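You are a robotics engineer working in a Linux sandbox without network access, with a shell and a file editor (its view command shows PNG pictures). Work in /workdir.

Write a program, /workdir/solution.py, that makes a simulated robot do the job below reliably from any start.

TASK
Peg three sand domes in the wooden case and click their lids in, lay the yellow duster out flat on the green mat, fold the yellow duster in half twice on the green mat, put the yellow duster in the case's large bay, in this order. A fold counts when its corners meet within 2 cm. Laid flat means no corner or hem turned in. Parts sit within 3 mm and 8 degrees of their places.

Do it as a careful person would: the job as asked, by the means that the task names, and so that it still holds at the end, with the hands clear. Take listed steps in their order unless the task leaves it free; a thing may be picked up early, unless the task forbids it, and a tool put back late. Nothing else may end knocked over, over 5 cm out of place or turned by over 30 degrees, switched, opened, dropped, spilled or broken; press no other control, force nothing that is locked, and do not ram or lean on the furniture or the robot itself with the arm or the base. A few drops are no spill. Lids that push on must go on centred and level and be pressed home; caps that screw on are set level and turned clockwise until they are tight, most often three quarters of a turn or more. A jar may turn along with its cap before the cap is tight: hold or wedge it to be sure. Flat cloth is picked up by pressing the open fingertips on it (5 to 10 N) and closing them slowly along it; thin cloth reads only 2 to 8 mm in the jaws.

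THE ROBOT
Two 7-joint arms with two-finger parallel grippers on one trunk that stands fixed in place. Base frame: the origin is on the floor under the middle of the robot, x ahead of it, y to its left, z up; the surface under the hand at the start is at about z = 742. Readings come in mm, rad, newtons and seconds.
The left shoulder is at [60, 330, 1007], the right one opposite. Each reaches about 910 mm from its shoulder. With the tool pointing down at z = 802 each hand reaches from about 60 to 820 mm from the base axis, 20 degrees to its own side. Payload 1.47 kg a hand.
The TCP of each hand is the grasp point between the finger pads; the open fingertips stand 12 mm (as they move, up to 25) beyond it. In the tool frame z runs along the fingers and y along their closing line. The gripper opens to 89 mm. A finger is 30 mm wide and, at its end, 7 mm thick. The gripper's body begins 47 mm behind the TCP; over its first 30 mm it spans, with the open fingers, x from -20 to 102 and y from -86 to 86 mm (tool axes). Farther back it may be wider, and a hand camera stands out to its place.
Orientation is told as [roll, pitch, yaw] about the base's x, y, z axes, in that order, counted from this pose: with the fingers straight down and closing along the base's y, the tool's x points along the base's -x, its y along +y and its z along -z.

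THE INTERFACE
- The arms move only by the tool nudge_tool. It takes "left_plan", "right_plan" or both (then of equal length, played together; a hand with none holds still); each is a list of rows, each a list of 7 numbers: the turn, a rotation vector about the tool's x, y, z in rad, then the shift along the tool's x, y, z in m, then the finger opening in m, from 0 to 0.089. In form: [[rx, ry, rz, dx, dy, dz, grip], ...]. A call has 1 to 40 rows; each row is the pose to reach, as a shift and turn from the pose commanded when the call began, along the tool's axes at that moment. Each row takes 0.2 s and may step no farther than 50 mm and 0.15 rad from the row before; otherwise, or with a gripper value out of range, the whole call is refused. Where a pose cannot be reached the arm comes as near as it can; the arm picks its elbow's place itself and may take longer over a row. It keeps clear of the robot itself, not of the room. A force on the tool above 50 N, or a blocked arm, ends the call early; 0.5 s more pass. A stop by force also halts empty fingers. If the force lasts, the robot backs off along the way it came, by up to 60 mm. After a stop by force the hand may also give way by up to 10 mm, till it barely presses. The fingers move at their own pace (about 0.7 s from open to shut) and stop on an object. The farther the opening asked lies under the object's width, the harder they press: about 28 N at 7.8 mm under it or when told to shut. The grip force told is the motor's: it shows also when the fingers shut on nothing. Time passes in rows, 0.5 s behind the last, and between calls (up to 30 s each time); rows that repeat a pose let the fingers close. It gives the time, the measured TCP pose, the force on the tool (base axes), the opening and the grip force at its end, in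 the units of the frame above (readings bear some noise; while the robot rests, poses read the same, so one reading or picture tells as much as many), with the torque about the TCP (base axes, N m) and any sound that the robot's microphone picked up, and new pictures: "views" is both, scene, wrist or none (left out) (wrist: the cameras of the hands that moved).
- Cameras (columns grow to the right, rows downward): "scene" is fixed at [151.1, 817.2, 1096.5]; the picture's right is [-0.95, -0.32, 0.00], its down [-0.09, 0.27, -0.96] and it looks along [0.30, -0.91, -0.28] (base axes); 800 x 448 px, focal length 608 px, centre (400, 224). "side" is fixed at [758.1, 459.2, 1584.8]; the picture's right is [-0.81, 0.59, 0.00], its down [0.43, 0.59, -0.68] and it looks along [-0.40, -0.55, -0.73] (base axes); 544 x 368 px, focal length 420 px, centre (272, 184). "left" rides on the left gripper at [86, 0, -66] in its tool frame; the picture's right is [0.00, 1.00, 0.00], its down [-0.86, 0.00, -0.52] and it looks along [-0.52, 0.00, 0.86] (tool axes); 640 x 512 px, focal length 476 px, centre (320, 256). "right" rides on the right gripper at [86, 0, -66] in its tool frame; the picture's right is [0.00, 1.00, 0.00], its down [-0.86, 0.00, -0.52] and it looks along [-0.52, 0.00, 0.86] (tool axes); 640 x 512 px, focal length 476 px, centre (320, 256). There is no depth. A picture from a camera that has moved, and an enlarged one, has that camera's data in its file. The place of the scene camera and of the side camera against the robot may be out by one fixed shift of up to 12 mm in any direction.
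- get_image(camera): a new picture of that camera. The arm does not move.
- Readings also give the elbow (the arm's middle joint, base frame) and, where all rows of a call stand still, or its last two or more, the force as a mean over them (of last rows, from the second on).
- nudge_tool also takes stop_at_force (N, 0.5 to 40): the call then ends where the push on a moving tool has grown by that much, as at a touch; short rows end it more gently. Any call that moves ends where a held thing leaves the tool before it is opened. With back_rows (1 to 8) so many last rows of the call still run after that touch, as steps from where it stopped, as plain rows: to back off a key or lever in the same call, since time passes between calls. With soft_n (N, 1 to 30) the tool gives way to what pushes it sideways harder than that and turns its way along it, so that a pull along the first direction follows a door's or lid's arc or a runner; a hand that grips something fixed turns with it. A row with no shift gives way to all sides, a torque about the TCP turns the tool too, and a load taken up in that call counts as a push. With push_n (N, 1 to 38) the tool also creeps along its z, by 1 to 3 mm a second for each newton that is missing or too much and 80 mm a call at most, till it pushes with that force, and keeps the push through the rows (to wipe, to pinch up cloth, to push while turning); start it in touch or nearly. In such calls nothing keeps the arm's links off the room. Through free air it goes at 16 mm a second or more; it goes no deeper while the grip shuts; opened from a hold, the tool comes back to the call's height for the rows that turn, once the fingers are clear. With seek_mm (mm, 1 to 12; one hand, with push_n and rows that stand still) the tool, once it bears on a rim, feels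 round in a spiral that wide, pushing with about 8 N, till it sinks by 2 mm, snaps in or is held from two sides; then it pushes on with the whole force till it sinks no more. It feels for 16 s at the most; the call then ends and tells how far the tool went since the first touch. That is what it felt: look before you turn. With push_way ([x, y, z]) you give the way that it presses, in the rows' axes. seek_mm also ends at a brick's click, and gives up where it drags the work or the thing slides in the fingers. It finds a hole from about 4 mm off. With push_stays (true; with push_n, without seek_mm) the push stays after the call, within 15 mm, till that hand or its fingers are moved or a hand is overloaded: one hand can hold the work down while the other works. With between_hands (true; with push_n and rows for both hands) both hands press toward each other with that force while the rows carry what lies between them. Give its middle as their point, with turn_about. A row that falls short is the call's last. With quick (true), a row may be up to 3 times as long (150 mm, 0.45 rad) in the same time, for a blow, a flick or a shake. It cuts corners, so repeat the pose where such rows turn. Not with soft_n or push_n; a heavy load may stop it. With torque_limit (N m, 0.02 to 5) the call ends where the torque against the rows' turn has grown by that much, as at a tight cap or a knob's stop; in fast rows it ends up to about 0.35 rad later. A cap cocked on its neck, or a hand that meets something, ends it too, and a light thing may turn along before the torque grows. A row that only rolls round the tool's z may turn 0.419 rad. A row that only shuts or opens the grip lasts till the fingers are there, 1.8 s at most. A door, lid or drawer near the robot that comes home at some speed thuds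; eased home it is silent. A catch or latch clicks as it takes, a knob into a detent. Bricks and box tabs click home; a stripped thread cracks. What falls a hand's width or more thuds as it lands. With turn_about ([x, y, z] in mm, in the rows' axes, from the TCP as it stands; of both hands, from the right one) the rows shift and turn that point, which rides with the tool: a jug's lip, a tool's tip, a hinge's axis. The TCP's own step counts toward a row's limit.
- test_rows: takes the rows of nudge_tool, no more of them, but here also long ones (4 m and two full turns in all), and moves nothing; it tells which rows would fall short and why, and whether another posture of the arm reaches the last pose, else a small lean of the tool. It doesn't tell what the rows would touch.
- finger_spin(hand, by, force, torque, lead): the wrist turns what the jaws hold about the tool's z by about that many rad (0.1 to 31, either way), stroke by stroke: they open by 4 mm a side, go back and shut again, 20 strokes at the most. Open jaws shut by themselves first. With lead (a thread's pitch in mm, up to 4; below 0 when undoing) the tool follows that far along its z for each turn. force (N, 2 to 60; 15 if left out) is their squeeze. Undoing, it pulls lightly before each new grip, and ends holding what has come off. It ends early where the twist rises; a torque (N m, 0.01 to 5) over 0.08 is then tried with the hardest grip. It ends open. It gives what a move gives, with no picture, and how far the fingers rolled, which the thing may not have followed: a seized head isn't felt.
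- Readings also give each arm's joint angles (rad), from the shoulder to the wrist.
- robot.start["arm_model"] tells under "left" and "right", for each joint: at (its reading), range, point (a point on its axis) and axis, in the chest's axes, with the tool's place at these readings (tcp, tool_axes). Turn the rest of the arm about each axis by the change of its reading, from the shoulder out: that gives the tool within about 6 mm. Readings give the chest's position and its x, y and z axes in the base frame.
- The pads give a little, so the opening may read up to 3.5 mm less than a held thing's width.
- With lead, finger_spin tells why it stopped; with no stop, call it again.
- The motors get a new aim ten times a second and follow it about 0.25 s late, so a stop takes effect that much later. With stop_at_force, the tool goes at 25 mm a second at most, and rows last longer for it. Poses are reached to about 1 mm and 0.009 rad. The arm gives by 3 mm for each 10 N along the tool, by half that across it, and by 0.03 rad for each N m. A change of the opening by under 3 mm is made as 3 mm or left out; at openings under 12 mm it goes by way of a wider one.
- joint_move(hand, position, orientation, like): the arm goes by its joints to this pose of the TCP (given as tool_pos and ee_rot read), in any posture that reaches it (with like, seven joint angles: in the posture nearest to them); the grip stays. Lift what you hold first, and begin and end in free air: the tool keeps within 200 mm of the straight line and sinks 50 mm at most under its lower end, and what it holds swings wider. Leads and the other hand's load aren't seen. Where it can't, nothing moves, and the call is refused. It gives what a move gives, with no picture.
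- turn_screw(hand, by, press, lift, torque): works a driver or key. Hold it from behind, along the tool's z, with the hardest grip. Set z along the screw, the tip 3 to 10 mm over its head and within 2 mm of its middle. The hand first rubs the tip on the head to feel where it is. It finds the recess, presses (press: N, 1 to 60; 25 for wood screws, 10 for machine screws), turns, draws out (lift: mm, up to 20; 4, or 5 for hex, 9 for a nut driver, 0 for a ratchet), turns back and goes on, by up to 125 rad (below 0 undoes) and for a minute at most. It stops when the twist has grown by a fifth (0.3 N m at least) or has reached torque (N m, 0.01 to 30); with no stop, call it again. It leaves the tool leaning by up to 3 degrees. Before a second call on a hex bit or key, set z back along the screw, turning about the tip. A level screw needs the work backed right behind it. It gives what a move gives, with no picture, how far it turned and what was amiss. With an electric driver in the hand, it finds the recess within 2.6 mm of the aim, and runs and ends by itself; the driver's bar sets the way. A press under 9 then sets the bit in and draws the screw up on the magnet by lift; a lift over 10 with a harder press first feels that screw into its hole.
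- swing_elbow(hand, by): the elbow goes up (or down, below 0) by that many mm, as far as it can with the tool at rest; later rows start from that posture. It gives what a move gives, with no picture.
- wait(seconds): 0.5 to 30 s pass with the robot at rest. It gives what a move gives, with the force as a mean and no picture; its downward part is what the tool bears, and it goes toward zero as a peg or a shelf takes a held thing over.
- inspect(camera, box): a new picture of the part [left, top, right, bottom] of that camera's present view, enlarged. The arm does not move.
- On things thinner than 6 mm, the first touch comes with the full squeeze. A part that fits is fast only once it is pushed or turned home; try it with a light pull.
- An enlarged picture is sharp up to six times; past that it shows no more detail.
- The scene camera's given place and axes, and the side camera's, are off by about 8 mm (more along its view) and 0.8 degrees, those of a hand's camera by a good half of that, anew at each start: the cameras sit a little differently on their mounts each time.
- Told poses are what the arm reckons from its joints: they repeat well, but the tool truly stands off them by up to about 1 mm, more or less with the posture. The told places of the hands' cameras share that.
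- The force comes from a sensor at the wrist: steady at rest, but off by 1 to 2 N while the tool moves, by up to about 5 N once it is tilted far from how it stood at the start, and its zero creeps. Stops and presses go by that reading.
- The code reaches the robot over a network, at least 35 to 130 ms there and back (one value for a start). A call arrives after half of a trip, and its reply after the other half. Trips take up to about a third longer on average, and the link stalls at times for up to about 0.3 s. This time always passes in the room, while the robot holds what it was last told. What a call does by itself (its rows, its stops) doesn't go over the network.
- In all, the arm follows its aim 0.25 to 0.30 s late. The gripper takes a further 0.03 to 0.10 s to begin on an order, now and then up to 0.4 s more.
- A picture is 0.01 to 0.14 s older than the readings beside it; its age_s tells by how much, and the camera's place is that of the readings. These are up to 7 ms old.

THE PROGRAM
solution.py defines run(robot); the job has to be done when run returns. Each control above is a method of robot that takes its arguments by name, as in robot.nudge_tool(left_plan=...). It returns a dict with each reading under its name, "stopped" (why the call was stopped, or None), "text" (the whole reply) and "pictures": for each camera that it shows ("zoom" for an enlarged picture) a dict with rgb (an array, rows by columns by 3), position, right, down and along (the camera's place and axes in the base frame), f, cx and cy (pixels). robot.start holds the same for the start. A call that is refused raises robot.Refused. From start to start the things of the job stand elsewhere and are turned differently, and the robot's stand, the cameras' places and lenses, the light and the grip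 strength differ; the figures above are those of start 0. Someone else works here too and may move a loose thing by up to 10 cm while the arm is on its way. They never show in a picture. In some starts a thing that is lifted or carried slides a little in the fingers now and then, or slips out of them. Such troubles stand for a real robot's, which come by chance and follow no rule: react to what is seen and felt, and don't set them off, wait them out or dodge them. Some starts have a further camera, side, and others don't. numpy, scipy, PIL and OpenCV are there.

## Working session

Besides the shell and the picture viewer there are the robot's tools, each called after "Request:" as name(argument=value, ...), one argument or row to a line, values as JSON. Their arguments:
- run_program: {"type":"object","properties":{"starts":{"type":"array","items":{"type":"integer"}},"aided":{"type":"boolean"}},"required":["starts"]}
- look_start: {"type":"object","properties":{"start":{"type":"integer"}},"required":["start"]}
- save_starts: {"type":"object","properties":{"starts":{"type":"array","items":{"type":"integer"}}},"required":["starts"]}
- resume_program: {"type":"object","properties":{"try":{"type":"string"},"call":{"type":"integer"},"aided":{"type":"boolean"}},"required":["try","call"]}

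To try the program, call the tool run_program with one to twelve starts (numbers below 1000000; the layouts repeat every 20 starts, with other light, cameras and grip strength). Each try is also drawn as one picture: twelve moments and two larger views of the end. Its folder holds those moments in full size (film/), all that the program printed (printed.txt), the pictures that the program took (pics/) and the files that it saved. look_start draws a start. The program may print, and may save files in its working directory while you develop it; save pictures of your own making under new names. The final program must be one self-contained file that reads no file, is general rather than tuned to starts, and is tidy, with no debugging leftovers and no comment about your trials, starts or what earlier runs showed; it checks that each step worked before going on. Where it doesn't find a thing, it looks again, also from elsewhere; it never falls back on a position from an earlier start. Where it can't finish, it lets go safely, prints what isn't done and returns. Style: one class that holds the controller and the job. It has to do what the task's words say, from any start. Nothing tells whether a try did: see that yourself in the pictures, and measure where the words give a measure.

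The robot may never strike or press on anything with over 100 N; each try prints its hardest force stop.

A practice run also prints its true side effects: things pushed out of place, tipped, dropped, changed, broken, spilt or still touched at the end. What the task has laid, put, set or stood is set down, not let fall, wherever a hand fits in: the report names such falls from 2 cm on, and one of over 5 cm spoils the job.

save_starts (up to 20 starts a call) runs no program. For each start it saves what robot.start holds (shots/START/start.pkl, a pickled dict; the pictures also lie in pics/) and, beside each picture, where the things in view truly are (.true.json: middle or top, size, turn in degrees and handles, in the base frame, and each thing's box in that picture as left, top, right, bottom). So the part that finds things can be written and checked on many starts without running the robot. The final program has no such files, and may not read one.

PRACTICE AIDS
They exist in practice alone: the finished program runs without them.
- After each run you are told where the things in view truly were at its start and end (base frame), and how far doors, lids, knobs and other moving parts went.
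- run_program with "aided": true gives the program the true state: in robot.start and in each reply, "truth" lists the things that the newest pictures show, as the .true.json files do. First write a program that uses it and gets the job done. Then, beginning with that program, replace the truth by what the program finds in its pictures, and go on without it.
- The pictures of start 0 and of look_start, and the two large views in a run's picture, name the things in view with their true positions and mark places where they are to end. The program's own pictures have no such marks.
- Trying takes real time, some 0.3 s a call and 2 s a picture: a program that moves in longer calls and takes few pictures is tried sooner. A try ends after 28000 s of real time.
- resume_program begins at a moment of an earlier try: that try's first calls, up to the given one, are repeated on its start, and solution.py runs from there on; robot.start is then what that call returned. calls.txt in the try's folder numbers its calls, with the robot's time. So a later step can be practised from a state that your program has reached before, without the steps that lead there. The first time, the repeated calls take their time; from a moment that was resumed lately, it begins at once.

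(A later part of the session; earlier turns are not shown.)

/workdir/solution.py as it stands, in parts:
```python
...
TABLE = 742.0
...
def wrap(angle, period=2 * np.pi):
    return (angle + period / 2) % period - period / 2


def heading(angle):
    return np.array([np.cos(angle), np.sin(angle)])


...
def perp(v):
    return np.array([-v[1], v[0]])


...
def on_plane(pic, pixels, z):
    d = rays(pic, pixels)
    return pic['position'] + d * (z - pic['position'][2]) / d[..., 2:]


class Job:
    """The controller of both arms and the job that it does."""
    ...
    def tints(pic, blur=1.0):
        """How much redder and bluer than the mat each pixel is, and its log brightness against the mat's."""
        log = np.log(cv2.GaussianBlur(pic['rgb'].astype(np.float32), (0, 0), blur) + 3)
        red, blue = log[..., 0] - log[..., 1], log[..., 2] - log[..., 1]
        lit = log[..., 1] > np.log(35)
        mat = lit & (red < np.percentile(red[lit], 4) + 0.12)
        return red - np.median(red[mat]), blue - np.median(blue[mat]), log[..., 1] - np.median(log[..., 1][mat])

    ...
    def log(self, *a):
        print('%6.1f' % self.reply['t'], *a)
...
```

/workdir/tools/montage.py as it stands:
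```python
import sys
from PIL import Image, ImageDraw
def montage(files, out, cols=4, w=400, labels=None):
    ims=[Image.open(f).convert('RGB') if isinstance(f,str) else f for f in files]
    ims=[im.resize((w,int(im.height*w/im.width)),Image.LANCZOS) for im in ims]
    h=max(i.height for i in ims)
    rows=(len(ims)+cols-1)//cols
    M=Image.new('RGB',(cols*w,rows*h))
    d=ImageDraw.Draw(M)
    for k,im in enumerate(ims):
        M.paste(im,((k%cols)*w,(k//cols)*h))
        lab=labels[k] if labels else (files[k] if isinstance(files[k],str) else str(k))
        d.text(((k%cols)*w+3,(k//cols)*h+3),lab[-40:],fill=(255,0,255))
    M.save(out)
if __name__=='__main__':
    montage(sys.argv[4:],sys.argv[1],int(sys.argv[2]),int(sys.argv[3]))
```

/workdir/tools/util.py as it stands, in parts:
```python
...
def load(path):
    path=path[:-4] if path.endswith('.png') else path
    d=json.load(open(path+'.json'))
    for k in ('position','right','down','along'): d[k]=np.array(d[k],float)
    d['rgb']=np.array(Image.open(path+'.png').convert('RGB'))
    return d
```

Request:
run_program(
  starts=[0,2,6,9,11,13,16,17,19],
  aided=true,
)

```text
start 0: the program ran to its end; ended at 43 s after 47 calls; force stops 0; side effects: none; picture: runs/017_start0/film.png
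truly, at the start (base frame, mm): collared sand dome middle [306.0, 269.0, 768.0], turned -93.0 degrees; collared sand dome middle [374.0, 266.0, 768.0], turned -93.0 degrees; collared sand dome middle [450.0, 255.0, 768.0], turned -39.0 degrees; cast lid middle [303.0, 211.0, 756.0], turned -93.0 degrees; cast lid middle [246.0, 292.0, 748.0], turned -35.0 degrees; cast lid middle [448.0, 198.0, 756.0], turned -23.0 degrees; yellow duster middle [467.0, -279.0, 761.0], its own corners [[425.0, -302.0, 743.0], [341.0, -322.0, 744.0], [506.0, -220.0, 775.0], [587.0, -269.0, 743.0]], 21% lying open; green mat top [591.0, 10.0, 742.0], turned -90.0 degrees; case's large bay top [427.0, 50.0, 748.0], turned -90.0 degrees; wooden case middle [390.0, 50.0, 754.0], turned -90.0 degrees; dome board middle [372.0, 242.0, 746.0], turned -93.0 degrees
truly, at the end (base frame, mm): collared sand dome middle [306.0, 269.0, 768.0], turned -93.0 degrees; collared sand dome middle [374.0, 266.0, 768.0], turned -93.0 degrees; collared sand dome middle [450.0, 255.0, 768.0], turned -39.0 degrees; cast lid middle [303.0, 211.0, 756.0], turned -93.0 degrees; cast lid middle [246.0, 292.0, 748.0], turned -35.0 degrees; cast lid middle [448.0, 198.0, 756.0], turned -23.0 degrees; yellow duster middle [467.0, -279.0, 761.0], its own corners [[425.0, -302.0, 743.0], [341.0, -322.0, 744.0], [506.0, -220.0, 775.0], [587.0, -269.0, 743.0]], 21% lying open; green mat top [591.0, 10.0, 742.0], turned -90.0 degrees; case's large bay top [427.0, 50.0, 748.0], turned -90.0 degrees; dome board middle [372.0, 242.0, 746.0], turned -93.0 degrees; wooden case middle [390.0, 50.0, 754.0], turned -90.0 degrees
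real 90

start 2: the program ran to its end; ended at 44 s after 47 calls; force stops 0; side effects: none; picture: runs/017_start2/film.png
truly, at the start (base frame, mm): collared sand dome middle [260.0, 416.0, 765.0], turned 168.0 degrees; collared sand dome middle [332.0, 307.0, 768.0], turned 1.0 degrees; collared sand dome middle [414.0, 415.0, 766.0], turned -168.0 degrees; cast lid middle [261.0, 273.0, 748.0], turned 48.0 degrees; cast lid middle [337.0, 418.0, 748.0], turned -129.0 degrees; cast lid middle [398.0, 358.0, 756.0], turned 4.0 degrees; yellow duster middle [512.0, -210.0, 762.0], its own corners [[482.0, -251.0, 743.0], [385.0, -237.0, 751.0], [594.0, -178.0, 758.0], [651.0, -201.0, 743.0]], 25% lying open; green mat top [591.0, 110.0, 742.0], turned -90.0 degrees; case's large bay top [427.0, 150.0, 748.0], turned -90.0 degrees; wooden case middle [390.0, 150.0, 754.0], turned -90.0 degrees; dome board middle [355.0, 350.0, 746.0], turned -90.0 degrees
truly, at the end (base frame, mm): collared sand dome middle [260.0, 416.0, 765.0], turned 168.0 degrees; collared sand dome middle [332.0, 307.0, 768.0], turned 1.0 degrees; collared sand dome middle [414.0, 415.0, 766.0], turned -168.0 degrees; cast lid middle [337.0, 418.0, 748.0], turned -129.0 degrees; cast lid middle [398.0, 358.0, 756.0], turned 4.0 degrees; yellow duster middle [512.0, -210.0, 762.0], its own corners [[482.0, -251.0, 743.0], [385.0, -237.0, 751.0], [594.0, -178.0, 758.0], [651.0, -201.0, 743.0]], 25% lying open; green mat top [591.0, 110.0, 742.0], turned -90.0 degrees; case's large bay top [427.0, 150.0, 748.0], turned -90.0 degrees; dome board middle [355.0, 350.0, 746.0], turned -90.0 degrees; wooden case middle [390.0, 150.0, 754.0], turned -90.0 degrees
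real 91

start 6: the program ran to its end; ended at 45 s after 47 calls; force stops 0; side effects: none; picture: runs/017_start6/film.png
truly, at the start (base frame, mm): collared sand dome middle [291.0, 217.0, 765.0], turned -77.0 degrees; collared sand dome middle [404.0, 271.0, 765.0], turned -145.0 degrees; collared sand dome middle [472.0, 227.0, 768.0], turned -88.0 degrees; cast lid middle [310.0, 173.0, 756.0], turned 99.0 degrees; cast lid middle [364.0, 158.0, 756.0], turned 11.0 degrees; cast lid middle [473.0, 169.0, 756.0], turned -38.0 degrees; yellow duster middle [587.0, -358.0, 763.0], its own corners [[587.0, -390.0, 743.0], [489.0, -436.0, 747.0], [576.0, -362.0, 795.0], [721.0, -345.0, 743.0]], 26% lying open; green mat top [642.0, -40.0, 742.0], turned -90.0 degrees; case's large bay top [477.0, 0.0, 748.0], turned -90.0 degrees; dome board middle [404.0, 201.0, 746.0], turned -88.0 degrees; wooden case middle [440.0, 0.0, 754.0], turned -90.0 degrees
truly, at the end (base frame, mm): collared sand dome middle [291.0, 217.0, 765.0], turned -77.0 degrees; collared sand dome middle [404.0, 271.0, 765.0], turned -145.0 degrees; collared sand dome middle [472.0, 227.0, 768.0], turned -88.0 degrees; cast lid middle [310.0, 173.0, 756.0], turned 99.0 degrees; cast lid middle [364.0, 158.0, 756.0], turned 11.0 degrees; cast lid middle [473.0, 169.0, 756.0], turned -38.0 degrees; yellow duster middle [587.0, -358.0, 763.0], its own corners [[587.0, -390.0, 743.0], [489.0, -436.0, 747.0], [576.0, -362.0, 795.0], [721.0, -345.0, 743.0]], 26% lying open; green mat top [642.0, -40.0, 742.0], turned -90.0 degrees; case's large bay top [477.0, 0.0, 748.0], turned -90.0 degrees; dome board middle [404.0, 201.0, 746.0], turned -88.0 degrees; wooden case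 middle [440.0, 0.0, 754.0], turned -90.0 degrees
real 81

start 9: the program ran to its end; ended at 41 s after 47 calls; force stops 0; side effects: none; picture: runs/017_start9/film.png
truly, at the start (base frame, mm): collared sand dome middle [247.0, 399.0, 765.0], turned -72.0 degrees; collared sand dome middle [387.0, 418.0, 765.0], turned 94.0 degrees; collared sand dome middle [452.0, 333.0, 768.0], turned 135.0 degrees; cast lid middle [241.0, 308.0, 748.0], turned -22.0 degrees; cast lid middle [382.0, 355.0, 756.0], turned -175.0 degrees; cast lid middle [305.0, 360.0, 756.0], turned -171.0 degrees; yellow duster middle [525.0, -189.0, 764.0], its own corners [[491.0, -193.0, 743.0], [405.0, -155.0, 761.0], [576.0, -141.0, 785.0], [635.0, -256.0, 743.0]], 25% lying open; green mat top [591.0, 110.0, 742.0], turned -90.0 degrees; case's large bay top [427.0, 150.0, 748.0], turned -90.0 degrees; wooden case middle [390.0, 150.0, 754.0], turned -90.0 degrees; dome board middle [355.0, 350.0, 746.0], turned -90.0 degrees
truly, at the end (base frame, mm): collared sand dome middle [247.0, 399.0, 765.0], turned -72.0 degrees; collared sand dome middle [387.0, 418.0, 765.0], turned 94.0 degrees; collared sand dome middle [452.0, 333.0, 768.0], turned 135.0 degrees; cast lid middle [241.0, 308.0, 748.0], turned -22.0 degrees; cast lid middle [382.0, 355.0, 756.0], turned -175.0 degrees; cast lid middle [305.0, 360.0, 756.0], turned -171.0 degrees; yellow duster middle [525.0, -189.0, 764.0], its own corners [[491.0, -193.0, 743.0], [405.0, -155.0, 761.0], [576.0, -141.0, 785.0], [635.0, -256.0, 743.0]], 25% lying open; green mat top [591.0, 110.0, 742.0], turned -90.0 degrees; case's large bay top [427.0, 150.0, 748.0], turned -90.0 degrees; dome board middle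 [355.0, 350.0, 746.0], turned -90.0 degrees; wooden case middle [390.0, 150.0, 754.0], turned -90.0 degrees
real 87

start 11: the program ran to its end; ended at 44 s after 47 calls; force stops 0; side effects: none; picture: runs/017_start11/film.png
truly, at the start (base frame, mm): collared sand dome middle [433.0, 450.0, 765.0], turned 34.0 degrees; collared sand dome middle [548.0, 441.0, 768.0], turned -93.0 degrees; collared sand dome middle [615.0, 465.0, 768.0], turned 93.0 degrees; cast lid middle [524.0, 385.0, 756.0], turned 25.0 degrees; cast lid middle [542.0, 339.0, 748.0], turned -48.0 degrees; cast lid middle [438.0, 399.0, 749.0], turned 108.0 degrees; yellow duster middle [601.0, -155.0, 763.0], its own corners [[566.0, -184.0, 743.0], [510.0, -121.0, 755.0], [673.0, -129.0, 764.0], [690.0, -229.0, 743.0]], 21% lying open; green mat top [741.0, 160.0, 742.0], turned -90.0 degrees; case's large bay top [577.0, 200.0, 748.0], turned -90.0 degrees; dome board middle [546.0, 417.0, 746.0], turned -93.0 degrees; wooden case middle [540.0, 200.0, 754.0], turned -90.0 degrees
truly, at the end (base frame, mm): collared sand dome middle [433.0, 450.0, 765.0], turned 34.0 degrees; collared sand dome middle [548.0, 441.0, 768.0], turned -93.0 degrees; collared sand dome middle [615.0, 465.0, 768.0], turned 93.0 degrees; cast lid middle [524.0, 385.0, 756.0], turned 25.0 degrees; cast lid middle [542.0, 339.0, 748.0], turned -48.0 degrees; cast lid middle [438.0, 399.0, 749.0], turned 108.0 degrees; yellow duster middle [601.0, -155.0, 763.0], its own corners [[566.0, -184.0, 743.0], [510.0, -121.0, 755.0], [673.0, -129.0, 764.0], [690.0, -229.0, 743.0]], 21% lying open; green mat top [741.0, 160.0, 742.0], turned -90.0 degrees; case's large bay top [577.0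, 200.0, 748.0], turned -90.0 degrees; dome board middle [546.0, 417.0, 746.0], turned -93.0 degrees; wooden case middle [540.0, 200.0, 754.0], turned -90.0 degrees
real 90

start 13: the program ran to its end; ended at 47 s after 47 calls; force stops 0; side effects: none; picture: runs/017_start13/film.png
truly, at the start (base frame, mm): collared sand dome middle [369.0, 291.0, 768.0], turned 6.0 degrees; collared sand dome middle [368.0, 217.0, 768.0], turned -101.0 degrees; collared sand dome middle [553.0, 291.0, 768.0], turned 117.0 degrees; cast lid middle [561.0, 212.0, 749.0], turned 26.0 degrees; cast lid middle [471.0, 174.0, 748.0], turned -125.0 degrees; cast lid middle [434.0, 319.0, 748.0], turned 56.0 degrees; yellow duster middle [544.0, -340.0, 763.0], its own corners [[526.0, -365.0, 743.0], [427.0, -418.0, 757.0], [511.0, -357.0, 796.0], [676.0, -335.0, 744.0]], 28% lying open; green mat top [691.0, 10.0, 742.0], turned -90.0 degrees; case's large bay top [527.0, 50.0, 748.0], turned -90.0 degrees; wooden case middle [490.0, 50.0, 754.0], turned -90.0 degrees; dome board middle [455.0, 250.0, 746.0], turned -90.0 degrees
truly, at the end (base frame, mm): collared sand dome middle [369.0, 291.0, 768.0], turned 6.0 degrees; collared sand dome middle [368.0, 217.0, 768.0], turned -101.0 degrees; collared sand dome middle [553.0, 291.0, 768.0], turned 117.0 degrees; cast lid middle [561.0, 212.0, 749.0], turned 26.0 degrees; cast lid middle [471.0, 174.0, 748.0], turned -125.0 degrees; cast lid middle [434.0, 319.0, 748.0], turned 56.0 degrees; yellow duster middle [544.0, -340.0, 763.0], its own corners [[526.0, -365.0, 743.0], [427.0, -418.0, 757.0], [511.0, -357.0, 796.0], [676.0, -335.0, 744.0]], 28% lying open; green mat top [691.0, 10.0, 742.0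], turned -90.0 degrees; case's large bay top [527.0, 50.0, 748.0], turned -90.0 degrees; dome board middle [455.0, 250.0, 746.0], turned -90.0 degrees; wooden case middle [490.0, 50.0, 754.0], turned -90.0 degrees
real 94

start 16: the program ran to its end; ended at 46 s after 47 calls; force stops 0; side effects: none; picture: runs/017_start16/film.png
truly, at the start (base frame, mm): collared sand dome middle [353.0, 412.0, 765.0], turned -12.0 degrees; collared sand dome middle [494.0, 421.0, 765.0], turned 83.0 degrees; collared sand dome middle [574.0, 385.0, 765.0], turned 27.0 degrees; cast lid middle [347.0, 313.0, 748.0], turned -37.0 degrees; cast lid middle [462.0, 278.0, 748.0], turned -108.0 degrees; cast lid middle [554.0, 304.0, 756.0], turned 1.0 degrees; yellow duster middle [577.0, -243.0, 763.0], its own corners [[565.0, -259.0, 743.0], [457.0, -271.0, 753.0], [519.0, -285.0, 777.0], [701.0, -265.0, 744.0]], 30% lying open; green mat top [691.0, 110.0, 742.0], turned -90.0 degrees; case's large bay top [527.0, 150.0, 748.0], turned -90.0 degrees; dome board middle [459.0, 356.0, 746.0], turned -94.0 degrees; wooden case middle [490.0, 150.0, 754.0], turned -90.0 degrees
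truly, at the end (base frame, mm): collared sand dome middle [353.0, 412.0, 765.0], turned -12.0 degrees; collared sand dome middle [494.0, 421.0, 765.0], turned 83.0 degrees; collared sand dome middle [574.0, 385.0, 765.0], turned 27.0 degrees; cast lid middle [347.0, 313.0, 748.0], turned -37.0 degrees; cast lid middle [462.0, 278.0, 748.0], turned -108.0 degrees; cast lid middle [554.0, 304.0, 756.0], turned 1.0 degrees; yellow duster middle [577.0, -243.0, 763.0], its own corners [[565.0, -259.0, 743.0], [457.0, -271.0, 753.0], [519.0, -285.0, 777.0], [701.0, -265.0, 744.0]], 30% lying open; green mat top [691.0, 110.0, 742.0], turned -90.0 degrees; case's large bay top [527.0, 150.0, 748.0], turned -90.0 degrees; dome board middle [459.0, 356.0, 746.0], turned -94.0 degrees; wooden case middle [490.0, 150.0, 754.0], turned -90.0 degrees
real 92

start 17: the program ran to its end; ended at 46 s after 47 calls; force stops 0; side effects: none; picture: runs/017_start17/film.png
truly, at the start (base frame, mm): collared sand dome middle [401.0, 206.0, 768.0], turned -103.0 degrees; collared sand dome middle [411.0, 279.0, 768.0], turned -171.0 degrees; collared sand dome middle [523.0, 274.0, 768.0], turned -90.0 degrees; cast lid middle [342.0, 291.0, 748.0], turned 9.0 degrees; cast lid middle [463.0, 187.0, 749.0], turned 22.0 degrees; cast lid middle [578.0, 212.0, 748.0], turned 147.0 degrees; yellow duster middle [635.0, -268.0, 762.0], its own corners [[630.0, -280.0, 743.0], [534.0, -302.0, 754.0], [596.0, -286.0, 786.0], [774.0, -266.0, 743.0]], 26% lying open; green mat top [691.0, 10.0, 742.0], turned -90.0 degrees; case's large bay top [527.0, 50.0, 748.0], turned -90.0 degrees; wooden case middle [490.0, 50.0, 754.0], turned -90.0 degrees; dome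 board middle [455.0, 250.0, 746.0], turned -90.0 degrees
truly, at the end (base frame, mm): collared sand dome middle [401.0, 206.0, 768.0], turned -103.0 degrees; collared sand dome middle [411.0, 279.0, 768.0], turned -171.0 degrees; collared sand dome middle [523.0, 274.0, 768.0], turned -90.0 degrees; cast lid middle [342.0, 291.0, 748.0], turned 9.0 degrees; cast lid middle [463.0, 187.0, 749.0], turned 22.0 degrees; cast lid middle [578.0, 212.0, 748.0], turned 147.0 degrees; yellow duster middle [635.0, -268.0, 762.0], its own corners [[630.0, -280.0, 743.0], [534.0, -302.0, 754.0], [596.0, -286.0, 786.0], [774.0, -266.0, 743.0]], 26% lying open; green mat top [691.0, 10.0, 742.0], turned -90.0 degrees; case's large bay top [527.0, 50.0, 748.0], turned -90.0 degrees; dome board middle [455.0, 250.0, 746.0], turned -90.0 degrees; wooden case middle [490.0, 50.0, 754.0], turned -90.0 degrees
real 86

start 19: the program ran to its end; ended at 43 s after 47 calls; force stops 0; side effects: none; picture: runs/017_start19/film.png
truly, at the start (base frame, mm): collared sand dome middle [252.0, 276.0, 768.0], turned -88.0 degrees; collared sand dome middle [320.0, 278.0, 768.0], turned -88.0 degrees; collared sand dome middle [402.0, 323.0, 766.0], turned 36.0 degrees; cast lid middle [375.0, 251.0, 756.0], turned -58.0 degrees; cast lid middle [341.0, 236.0, 756.0], turned -151.0 degrees; cast lid middle [433.0, 176.0, 749.0], turned 117.0 degrees; yellow duster middle [475.0, -291.0, 766.0], its own corners [[445.0, -295.0, 743.0], [360.0, -302.0, 761.0], [527.0, -279.0, 771.0], [586.0, -325.0, 743.0]], 19% lying open; green mat top [591.0, 10.0, 742.0], turned -90.0 degrees; case's large bay top [427.0, 50.0, 748.0], turned -90.0 degrees; wooden case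 middle [390.0, 50.0, 754.0], turned -90.0 degrees; dome board middle [321.0, 254.0, 746.0], turned -88.0 degrees
truly, at the end (base frame, mm): collared sand dome middle [252.0, 276.0, 768.0], turned -88.0 degrees; collared sand dome middle [320.0, 278.0, 768.0], turned -88.0 degrees; collared sand dome middle [402.0, 323.0, 766.0], turned 36.0 degrees; cast lid middle [375.0, 251.0, 756.0], turned -58.0 degrees; cast lid middle [341.0, 236.0, 756.0], turned -151.0 degrees; cast lid middle [433.0, 176.0, 749.0], turned 117.0 degrees; yellow duster middle [475.0, -291.0, 766.0], its own corners [[445.0, -295.0, 743.0], [360.0, -302.0, 761.0], [527.0, -279.0, 771.0], [586.0, -325.0, 743.0]], 19% lying open; green mat top [591.0, 10.0, 742.0], turned -90.0 degrees; case's large bay top [427.0, 50.0, 748.0], turned -90.0 degrees; wooden case middle [390.0, 50.0, 754.0], turned -90.0 degrees; dome board middle [321.0, 254.0, 746.0], turned -88.0 degrees
real 78
```

```bash
cd /workdir; cat runs/017_start*/log.txt | grep -v PIC | cut -c1-200; python3 - <<'EOF'
import sys,glob,json; sys.path[:0]=['tools']
from montage import montage
fs=[];lab=[]
for k in (2,11,13,16,17,19):
    T=[t for t in json.load(open(f'shots/{k}/pics/000_scene.true.json'))['things'] if t['name'].endswith(('dome','lid'))]
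    for i,t in enumerate(T):
        if t['name'].endswith('lid') and t['tilt']>3:
            print(k,i,t)
            fs+=glob.glob(f'runs/017_start{k}/*lid{i}top_zoom.png')+glob.glob(f'runs/017_start{k}/*lid{i}hover_zoom.png'); lab+=[f"{k} {i} {t['tilt']}"]*2
montage(fs,'tmp/a.png',6,320,lab)
EOF
```

```text
   2.0 ELBOW [  54.  -494.9 1254.1] [ 1.319 -0.712 -0.728  2.107 -0.449  1.602 -2.431]
   2.1 ELBOW [  62.  -485.  1260.9] [ 1.34  -0.661 -0.782  2.185 -0.45   1.471 -2.419]
   3.1 ELBOW [  92.  -409.2 1292. ] [ 1.45  -0.368 -0.895  2.135 -0.3    1.26  -2.456]
   1.9 ELBOW [ 193.  -495.1 1215.9] [ 1.998 -0.777 -1.578  1.745 -0.785  1.442 -2.595]
   2.1 ELBOW [  92.9 -403.  1294. ] [ 1.456 -0.346 -0.902  2.142 -0.286  1.234 -2.464]
   2.0 ELBOW [  44.1 -507.9 1244.9] [ 1.292 -0.77  -0.703  2.136 -0.469  1.634 -2.428]
   1.9 ELBOW [  32.1 -416.  1290.8] [ 1.033 -0.466 -0.379  2.119 -0.169  1.463 -2.433]
2 3 {'name': 'cast lid', 'centre': [261.0, 273.0, 748.0], 'size': [14.0, 14.0, 13.0], 'yaw': 48.0, 'tilt': 129, 'foot_top_z': [737.0, 759.0], 'box': [489, 313, 496, 320]}
11 5 {'name': 'cast lid', 'centre': [438.0, 399.0, 749.0], 'size': [14.0, 14.0, 13.0], 'yaw': 108.0, 'tilt': 74, 'foot_top_z': [737.0, 760.0], 'box': [598, 225, 606, 233]}
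13 3 {'name': 'cast lid', 'centre': [561.0, 212.0, 749.0], 'size': [14.0, 14.0, 13.0], 'yaw': 26.0, 'tilt': 9, 'foot_top_z': [741.0, 757.0], 'box': [424, 379, 434, 388]}
13 4 {'name': 'cast lid', 'centre': [471.0, 174.0, 748.0], 'size': [14.0, 14.0, 13.0], 'yaw': -125.0, 'tilt': 129, 'foot_top_z': [736.0, 760.0], 'box': [450, 335, 458, 344]}
16 4 {'name': 'cast lid', 'centre': [462.0, 278.0, 748.0], 'size': [14.0, 14.0, 13.0], 'yaw': -108.0, 'tilt': 148, 'foot_top_z': [738.0, 757.0], 'box': [447, 357, 458, 368]}
17 4 {'name': 'cast lid', 'centre': [463.0, 187.0, 749.0], 'size': [14.0, 14.0, 13.0], 'yaw': 22.0, 'tilt': 74, 'foot_top_z': [737.0, 760.0], 'box': [588, 236, 596, 244]}
17 5 {'name': 'cast lid', 'centre': [578.0, 212.0, 748.0], 'size': [14.0, 14.0, 13.0], 'yaw': 147.0, 'tilt': 148, 'foot_top_z': [738.0, 757.0], 'box': [591, 299, 599, 307]}
19 5 {'name': 'cast lid', 'centre': [433.0, 176.0, 749.0], 'size': [14.0, 14.0, 13.0], 'yaw': 117.0, 'tilt': 74, 'foot_top_z': [739.0, 759.0], 'box': [454, 363, 463, 373]}
```

View /workdir/tmp/a.png

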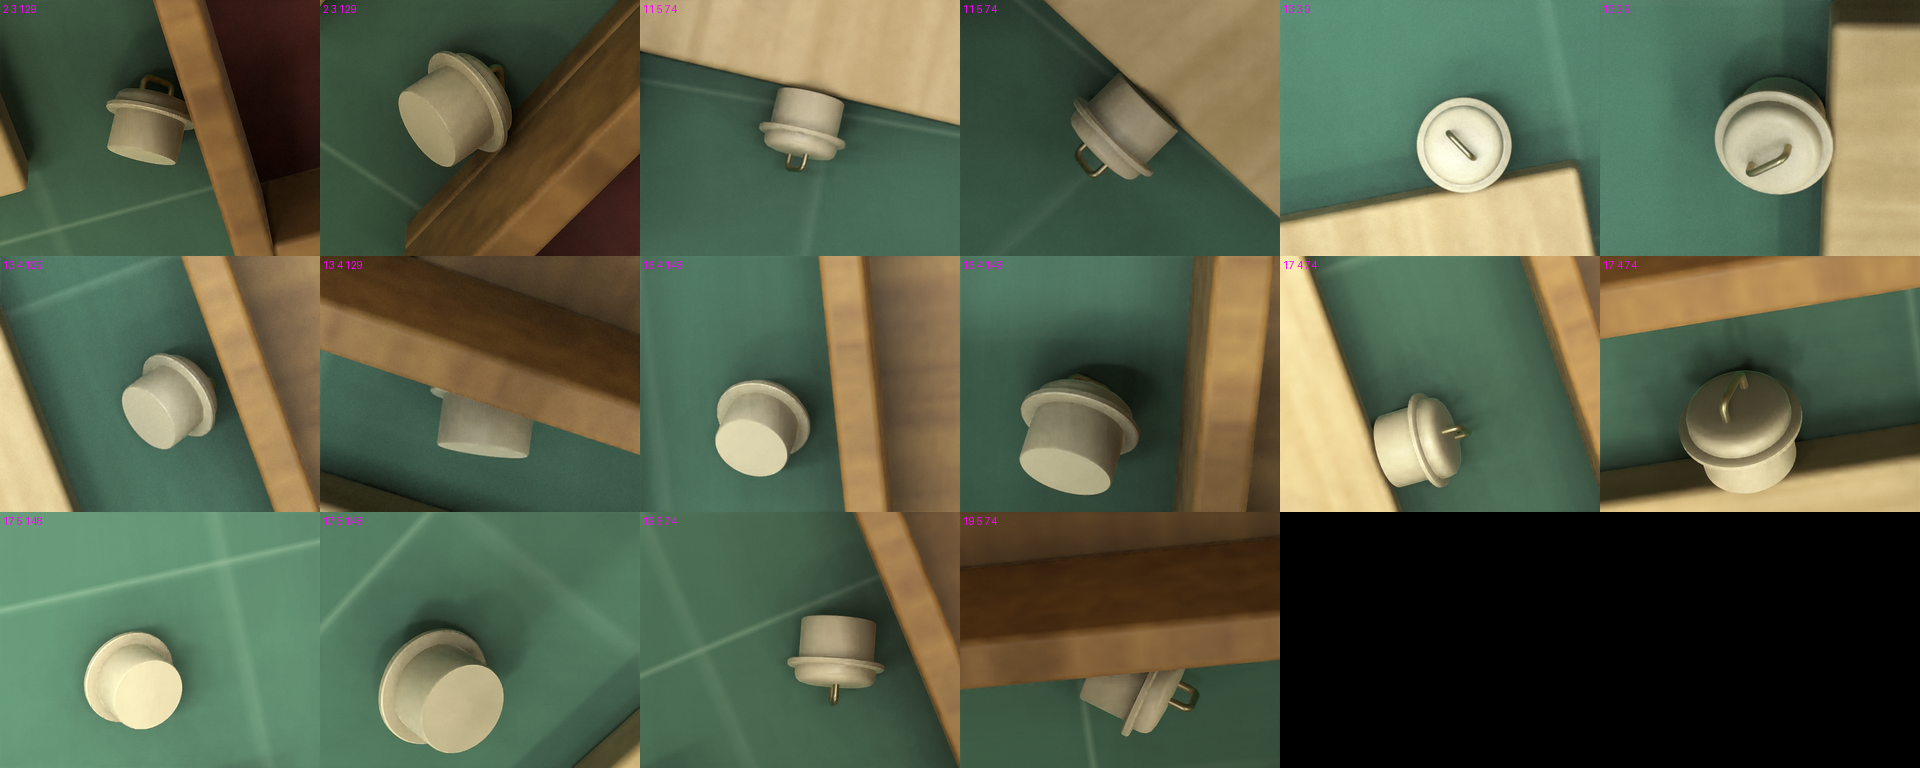

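```bash
cd /workdir; cat > tools/cal.py <<'EOF'
import sys,glob,json,time; sys.path[:0]=['/workdir','/workdir/tools']
from solution import *; from util import load
GRID=50.0
def mounted(pic, error):
    axes = np.stack([pic['right'], pic['down'], pic['along']], 1)
    turned = axes @ Rotation.from_rotvec(error[3:] / 1000).as_matrix()
    return dict(pic, position=pic['position'] + axes @ error[:3], right=turned[:, 0], down=turned[:, 1], along=turned[:, 2])
def mat_mask(pic):
    red, blue, light = Job.tints(pic, 2.0)
    return ((abs(red) < 0.15) & (abs(blue) < 0.15) & (light > -0.8)).astype(np.uint8)
def grid_pixels(pic):
    grey = np.log(pic['rgb'].astype(np.float32).mean(2) + 3)
    mat = cv2.erode(mat_mask(pic), np.ones((11, 11), np.uint8)) > 0
    smooth = cv2.GaussianBlur(grey, (0, 0), 1.5)
    xx, yy, xy = (cv2.Sobel(smooth, -1, *d) for d in ((2, 0), (0, 2), (1, 1)))
    ridge = np.hypot((xx - yy) / 2, xy) - (xx + yy) / 2
    v, u = np.nonzero(mat & (ridge > np.percentile(ridge[mat], 96)))
    k = np.linspace(0, len(u) - 1, 1500).astype(int)
    return np.c_[u[k], v[k]] + OFF
OFF=0.5
def calibrate(views):
    pixels=[grid_pixels(p) for _,p in views]
    flat=lambda x:[on_plane(mounted(p,x[:6] if h=='left' else x[6:12]),uv,TABLE)[:,:2] for (h,p),uv in zip(views,pixels)]
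    first=flat(np.zeros(12))[0]
    wave=lambda a:np.exp(2j*np.pi/GRID*first@np.stack([heading(a),perp(heading(a))],1)).mean(0)
    a=max(np.arange(-0.8,0.8,0.01),key=lambda a:abs(wave(a)).sum())
    mid=first.mean(0)
    x=np.r_[np.zeros(12),a*1000,0,0]
    def local(p,x): return (p-mid)@np.stack([heading(x[12]/1000),perp(heading(x[12]/1000))],1)-x[13:15]
    x[13:]=np.angle(np.exp(2j*np.pi/GRID*local(first,x)).mean(0))*GRID/2/np.pi
    def off(x): return [wrap(local(p,x),GRID) for p in flat(x)]
    for gate in (14,8,4,2.5,2):
        o=np.concatenate(off(x)); k=abs(o).argmin(1); n=np.arange(len(o)); use=(abs(o[n,k])<gate)&(abs(o[n,1-k])>gate)
        res=lambda x:np.r_[np.concatenate(off(x))[n,k][use]/2,x[:12]/np.tile([3,3,3,5,5,5],2)]
        x=least_squares(res,x,loss='soft_l1',max_nfev=5).x
    return x,[ (round(float((abs(o).min(1)<1.5).mean()),2), round(float(np.median(abs(o).min(1))),2)) for o in off(x)]
if __name__=='__main__':
  np.set_printoptions(precision=1,suppress=True,linewidth=200)
  for d in sorted(glob.glob('/workdir/runs/017_*')):
    views=[(f[:-4].split('_')[-1],load(f)) for f in sorted(glob.glob(d+'/p*_[AB]_*.png'))]
    t=time.time(); x,q=calibrate(views); print(d[-7:],x,q,round(time.time()-t,1))
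    allv=views+[('left',load(f)) for f in sorted(glob.glob(d+'/p*_left.png'))[2:]]
    y,q=calibrate(allv); print('   all ',y,np.array(q)[:,1])
    json.dump({'two':x.tolist(),'all':y.tolist()},open(d+'/cal.json','w'))
EOF
python3 tools/cal.py
```

```text
_start0 [ 2.6  4.   0.1 -0.4 -0.4  1.  -0.3 -5.1  2.3  2.9  7.7 -6.2  2.8 16.3 21.2] [(0.97, 0.41), (0.98, 0.36), (1.0, 0.38), (1.0, 0.29)] 0.5
   all  [-1.1  3.5 -1.1 -2.4  6.3  2.8 -3.5 -3.2  2.5  4.6 14.2 -3.3  0.7 16.  22. ] [0.4 0.6 0.4 0.5 0.4 0.3 0.3 0.3 0.3 0.4 0.3 0.4 0.4 0.3 0.4 0.3 0.3]
start11 [ -0.7  -0.6 -12.1  -5.1   5.3  -3.    2.3   3.    3.3   0.3   8.3  -0.2   0.3  -6.4  -9.7] [(0.98, 0.35), (0.98, 0.37), (1.0, 0.33), (1.0, 0.32)] 0.4
   all  [ -0.7  -0.8 -12.4  -5.    5.8  -2.1   3.1   4.5   3.4   3.5   7.7   0.6  -0.2  -6.5 -10.4] [0.3 0.4 0.4 0.3 0.4 0.3 0.3 0.3 0.4 0.3 0.3 0.3 0.3 0.3 0.3 0.4 0.3]
start13 [ -2.9  -3.    2.8   1.2  -0.3  -1.5   0.2  -1.9  -5.6  -4.4   1.9  -6.3   0.9 -16.9 -20.3] [(0.99, 0.34), (0.99, 0.34), (1.0, 0.34), (0.99, 0.32)] 0.3
   all  [ -1.7  -2.2   3.4   2.6  -2.4  -0.9   0.2  -0.2  -5.4  -1.4   2.7  -5.1   0.1 -17.1 -20.7] [0.4 0.4 0.4 0.4 0.5 0.4 0.4 0.4 0.4 0.3 0.3 0.3 0.3 0.3 0.5 0.3 0.4]
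start16 [  0.3  -5.9   6.3   6.6  11.3  -2.7  -1.9  -2.9  -9.4  -3.2   4.3  -0.3  -2.4 -20.7 -20.6] [(0.99, 0.32), (0.99, 0.34), (1.0, 0.33), (0.99, 0.34)] 0.4
   all  [  0.9  -5.7   6.4   6.9  10.1  -3.6  -0.8  -3.8  -9.5  -4.1   1.9  -1.8  -1.1 -20.6 -20.7] [0.4 0.4 0.3 0.3 0.4 0.4 0.4 0.3 0.3 0.4 0.4 0.3 0.3 0.4 0.3 0.3 0.3]
start17 [  4.1  -5.2  10.1   7.1   0.4  -2.8  -4.8   2.   -0.6   1.3  -7.5   0.9   1.6 -23.9 -30.6] [(1.0, 0.32), (1.0, 0.31), (1.0, 0.35), (1.0, 0.3)] 0.3
   all  [  4.2  -5.1  10.1   7.6   0.8  -1.5  -5.2   4.2  -0.4   5.3  -5.7   2.8   0.1 -23.8 -31.1] [0.3 0.3 0.3 0.3 0.4 0.4 0.4 0.3 0.3 0.3 0.3 0.3 0.3 0.3 0.4 0.3 0.3]
start19 [-3.4 -2.2  8.2  9.9 -3.4 -6.4 -1.3  5.7  5.5 12.7 -7.  -0.4  2.4 11.9  8.4] [(0.99, 0.31), (0.99, 0.32), (1.0, 0.38), (1.0, 0.29)] 0.4
   all  [-4.8 -2.7  7.9 10.9 -0.7 -3.2  1.1  9.   5.8 20.1 -9.8  2.7 -0.6 12.7  6.6] [0.6 0.5 0.6 0.4 0.9 0.5 0.4 0.4 0.5 0.3 0.4 0.3 0.4 0.4 0.4 0.6 0.4]
_start2 [  1.1   2.1  -1.7  -2.6  -2.8  -3.4   4.7   2.8   1.4  -0.8   1.9  12.   -0.8 -19.4   8.8] [(1.0, 0.31), (1.0, 0.3), (1.0, 0.29), (1.0, 0.3)] 0.4
   all  [  0.7   2.4  -1.9  -2.3  -2.   -3.6   4.6   2.3   1.4  -1.6   1.8  11.4  -0.2 -19.4   9. ] [0.3 0.3 0.3 0.3 0.4 0.4 0.3 0.3 0.3 0.3 0.3 0.4 0.4 0.3 0.3 0.3 0.3]
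_start6 [-5.4  0.4 -2.  -8.6  2.   2.  -0.6 -2.4  1.   3.7 -4.5  3.3 -0.4 20.2 15.5] [(0.99, 0.33), (0.98, 0.32), (1.0, 0.37), (1.0, 0.3)] 0.4
   all  [-3.5  0.7 -1.6 -7.6 -1.3  1.7  0.5 -3.4  0.9  2.6 -6.8  2.1  0.5 20.4 15.3] [0.3 0.4 0.4 0.3 0.4 0.3 0.3 0.3 0.3 0.3 0.4 0.4 0.4 0.4 0.4 0.3 0.3]
_start9 [-0.4  3.3  0.7 -4.   2.7  5.   1.3  0.5 -9.5  5.8 -5.8 -4.   0.9 11.1 -0.3] [(1.0, 0.31), (0.99, 0.31), (1.0, 0.29), (1.0, 0.31)] 0.4
   all  [ 0.2  3.4  1.1 -3.   1.4  6.9  1.4  2.  -9.4  8.7 -5.2 -2.2 -0.7 11.2 -0.8] [0.3 0.3 0.3 0.3 0.4 0.3 0.3 0.3 0.4 0.3 0.3 0.5 0.6 0.3 0.3 0.4 0.3]
```

```bash
cd /workdir; ls runs/004_start*/z*; python3 tools/montage.py tmp/a.png 3 640 $(ls runs/004_start*/z*side*.png | head -3) runs/017_start2/*dome0hover_zoom.png runs/017_start2/*pegs_zoom.png $(ls runs/004_start*/z*held*.png | head -1)
```

```text
ls: cannot access 'runs/004_start*/z*': No such file or directory
ls: cannot access 'runs/004_start*/z*side*.png': No such file or directory
ls: cannot access 'runs/004_start*/z*held*.png': No such file or directory
```

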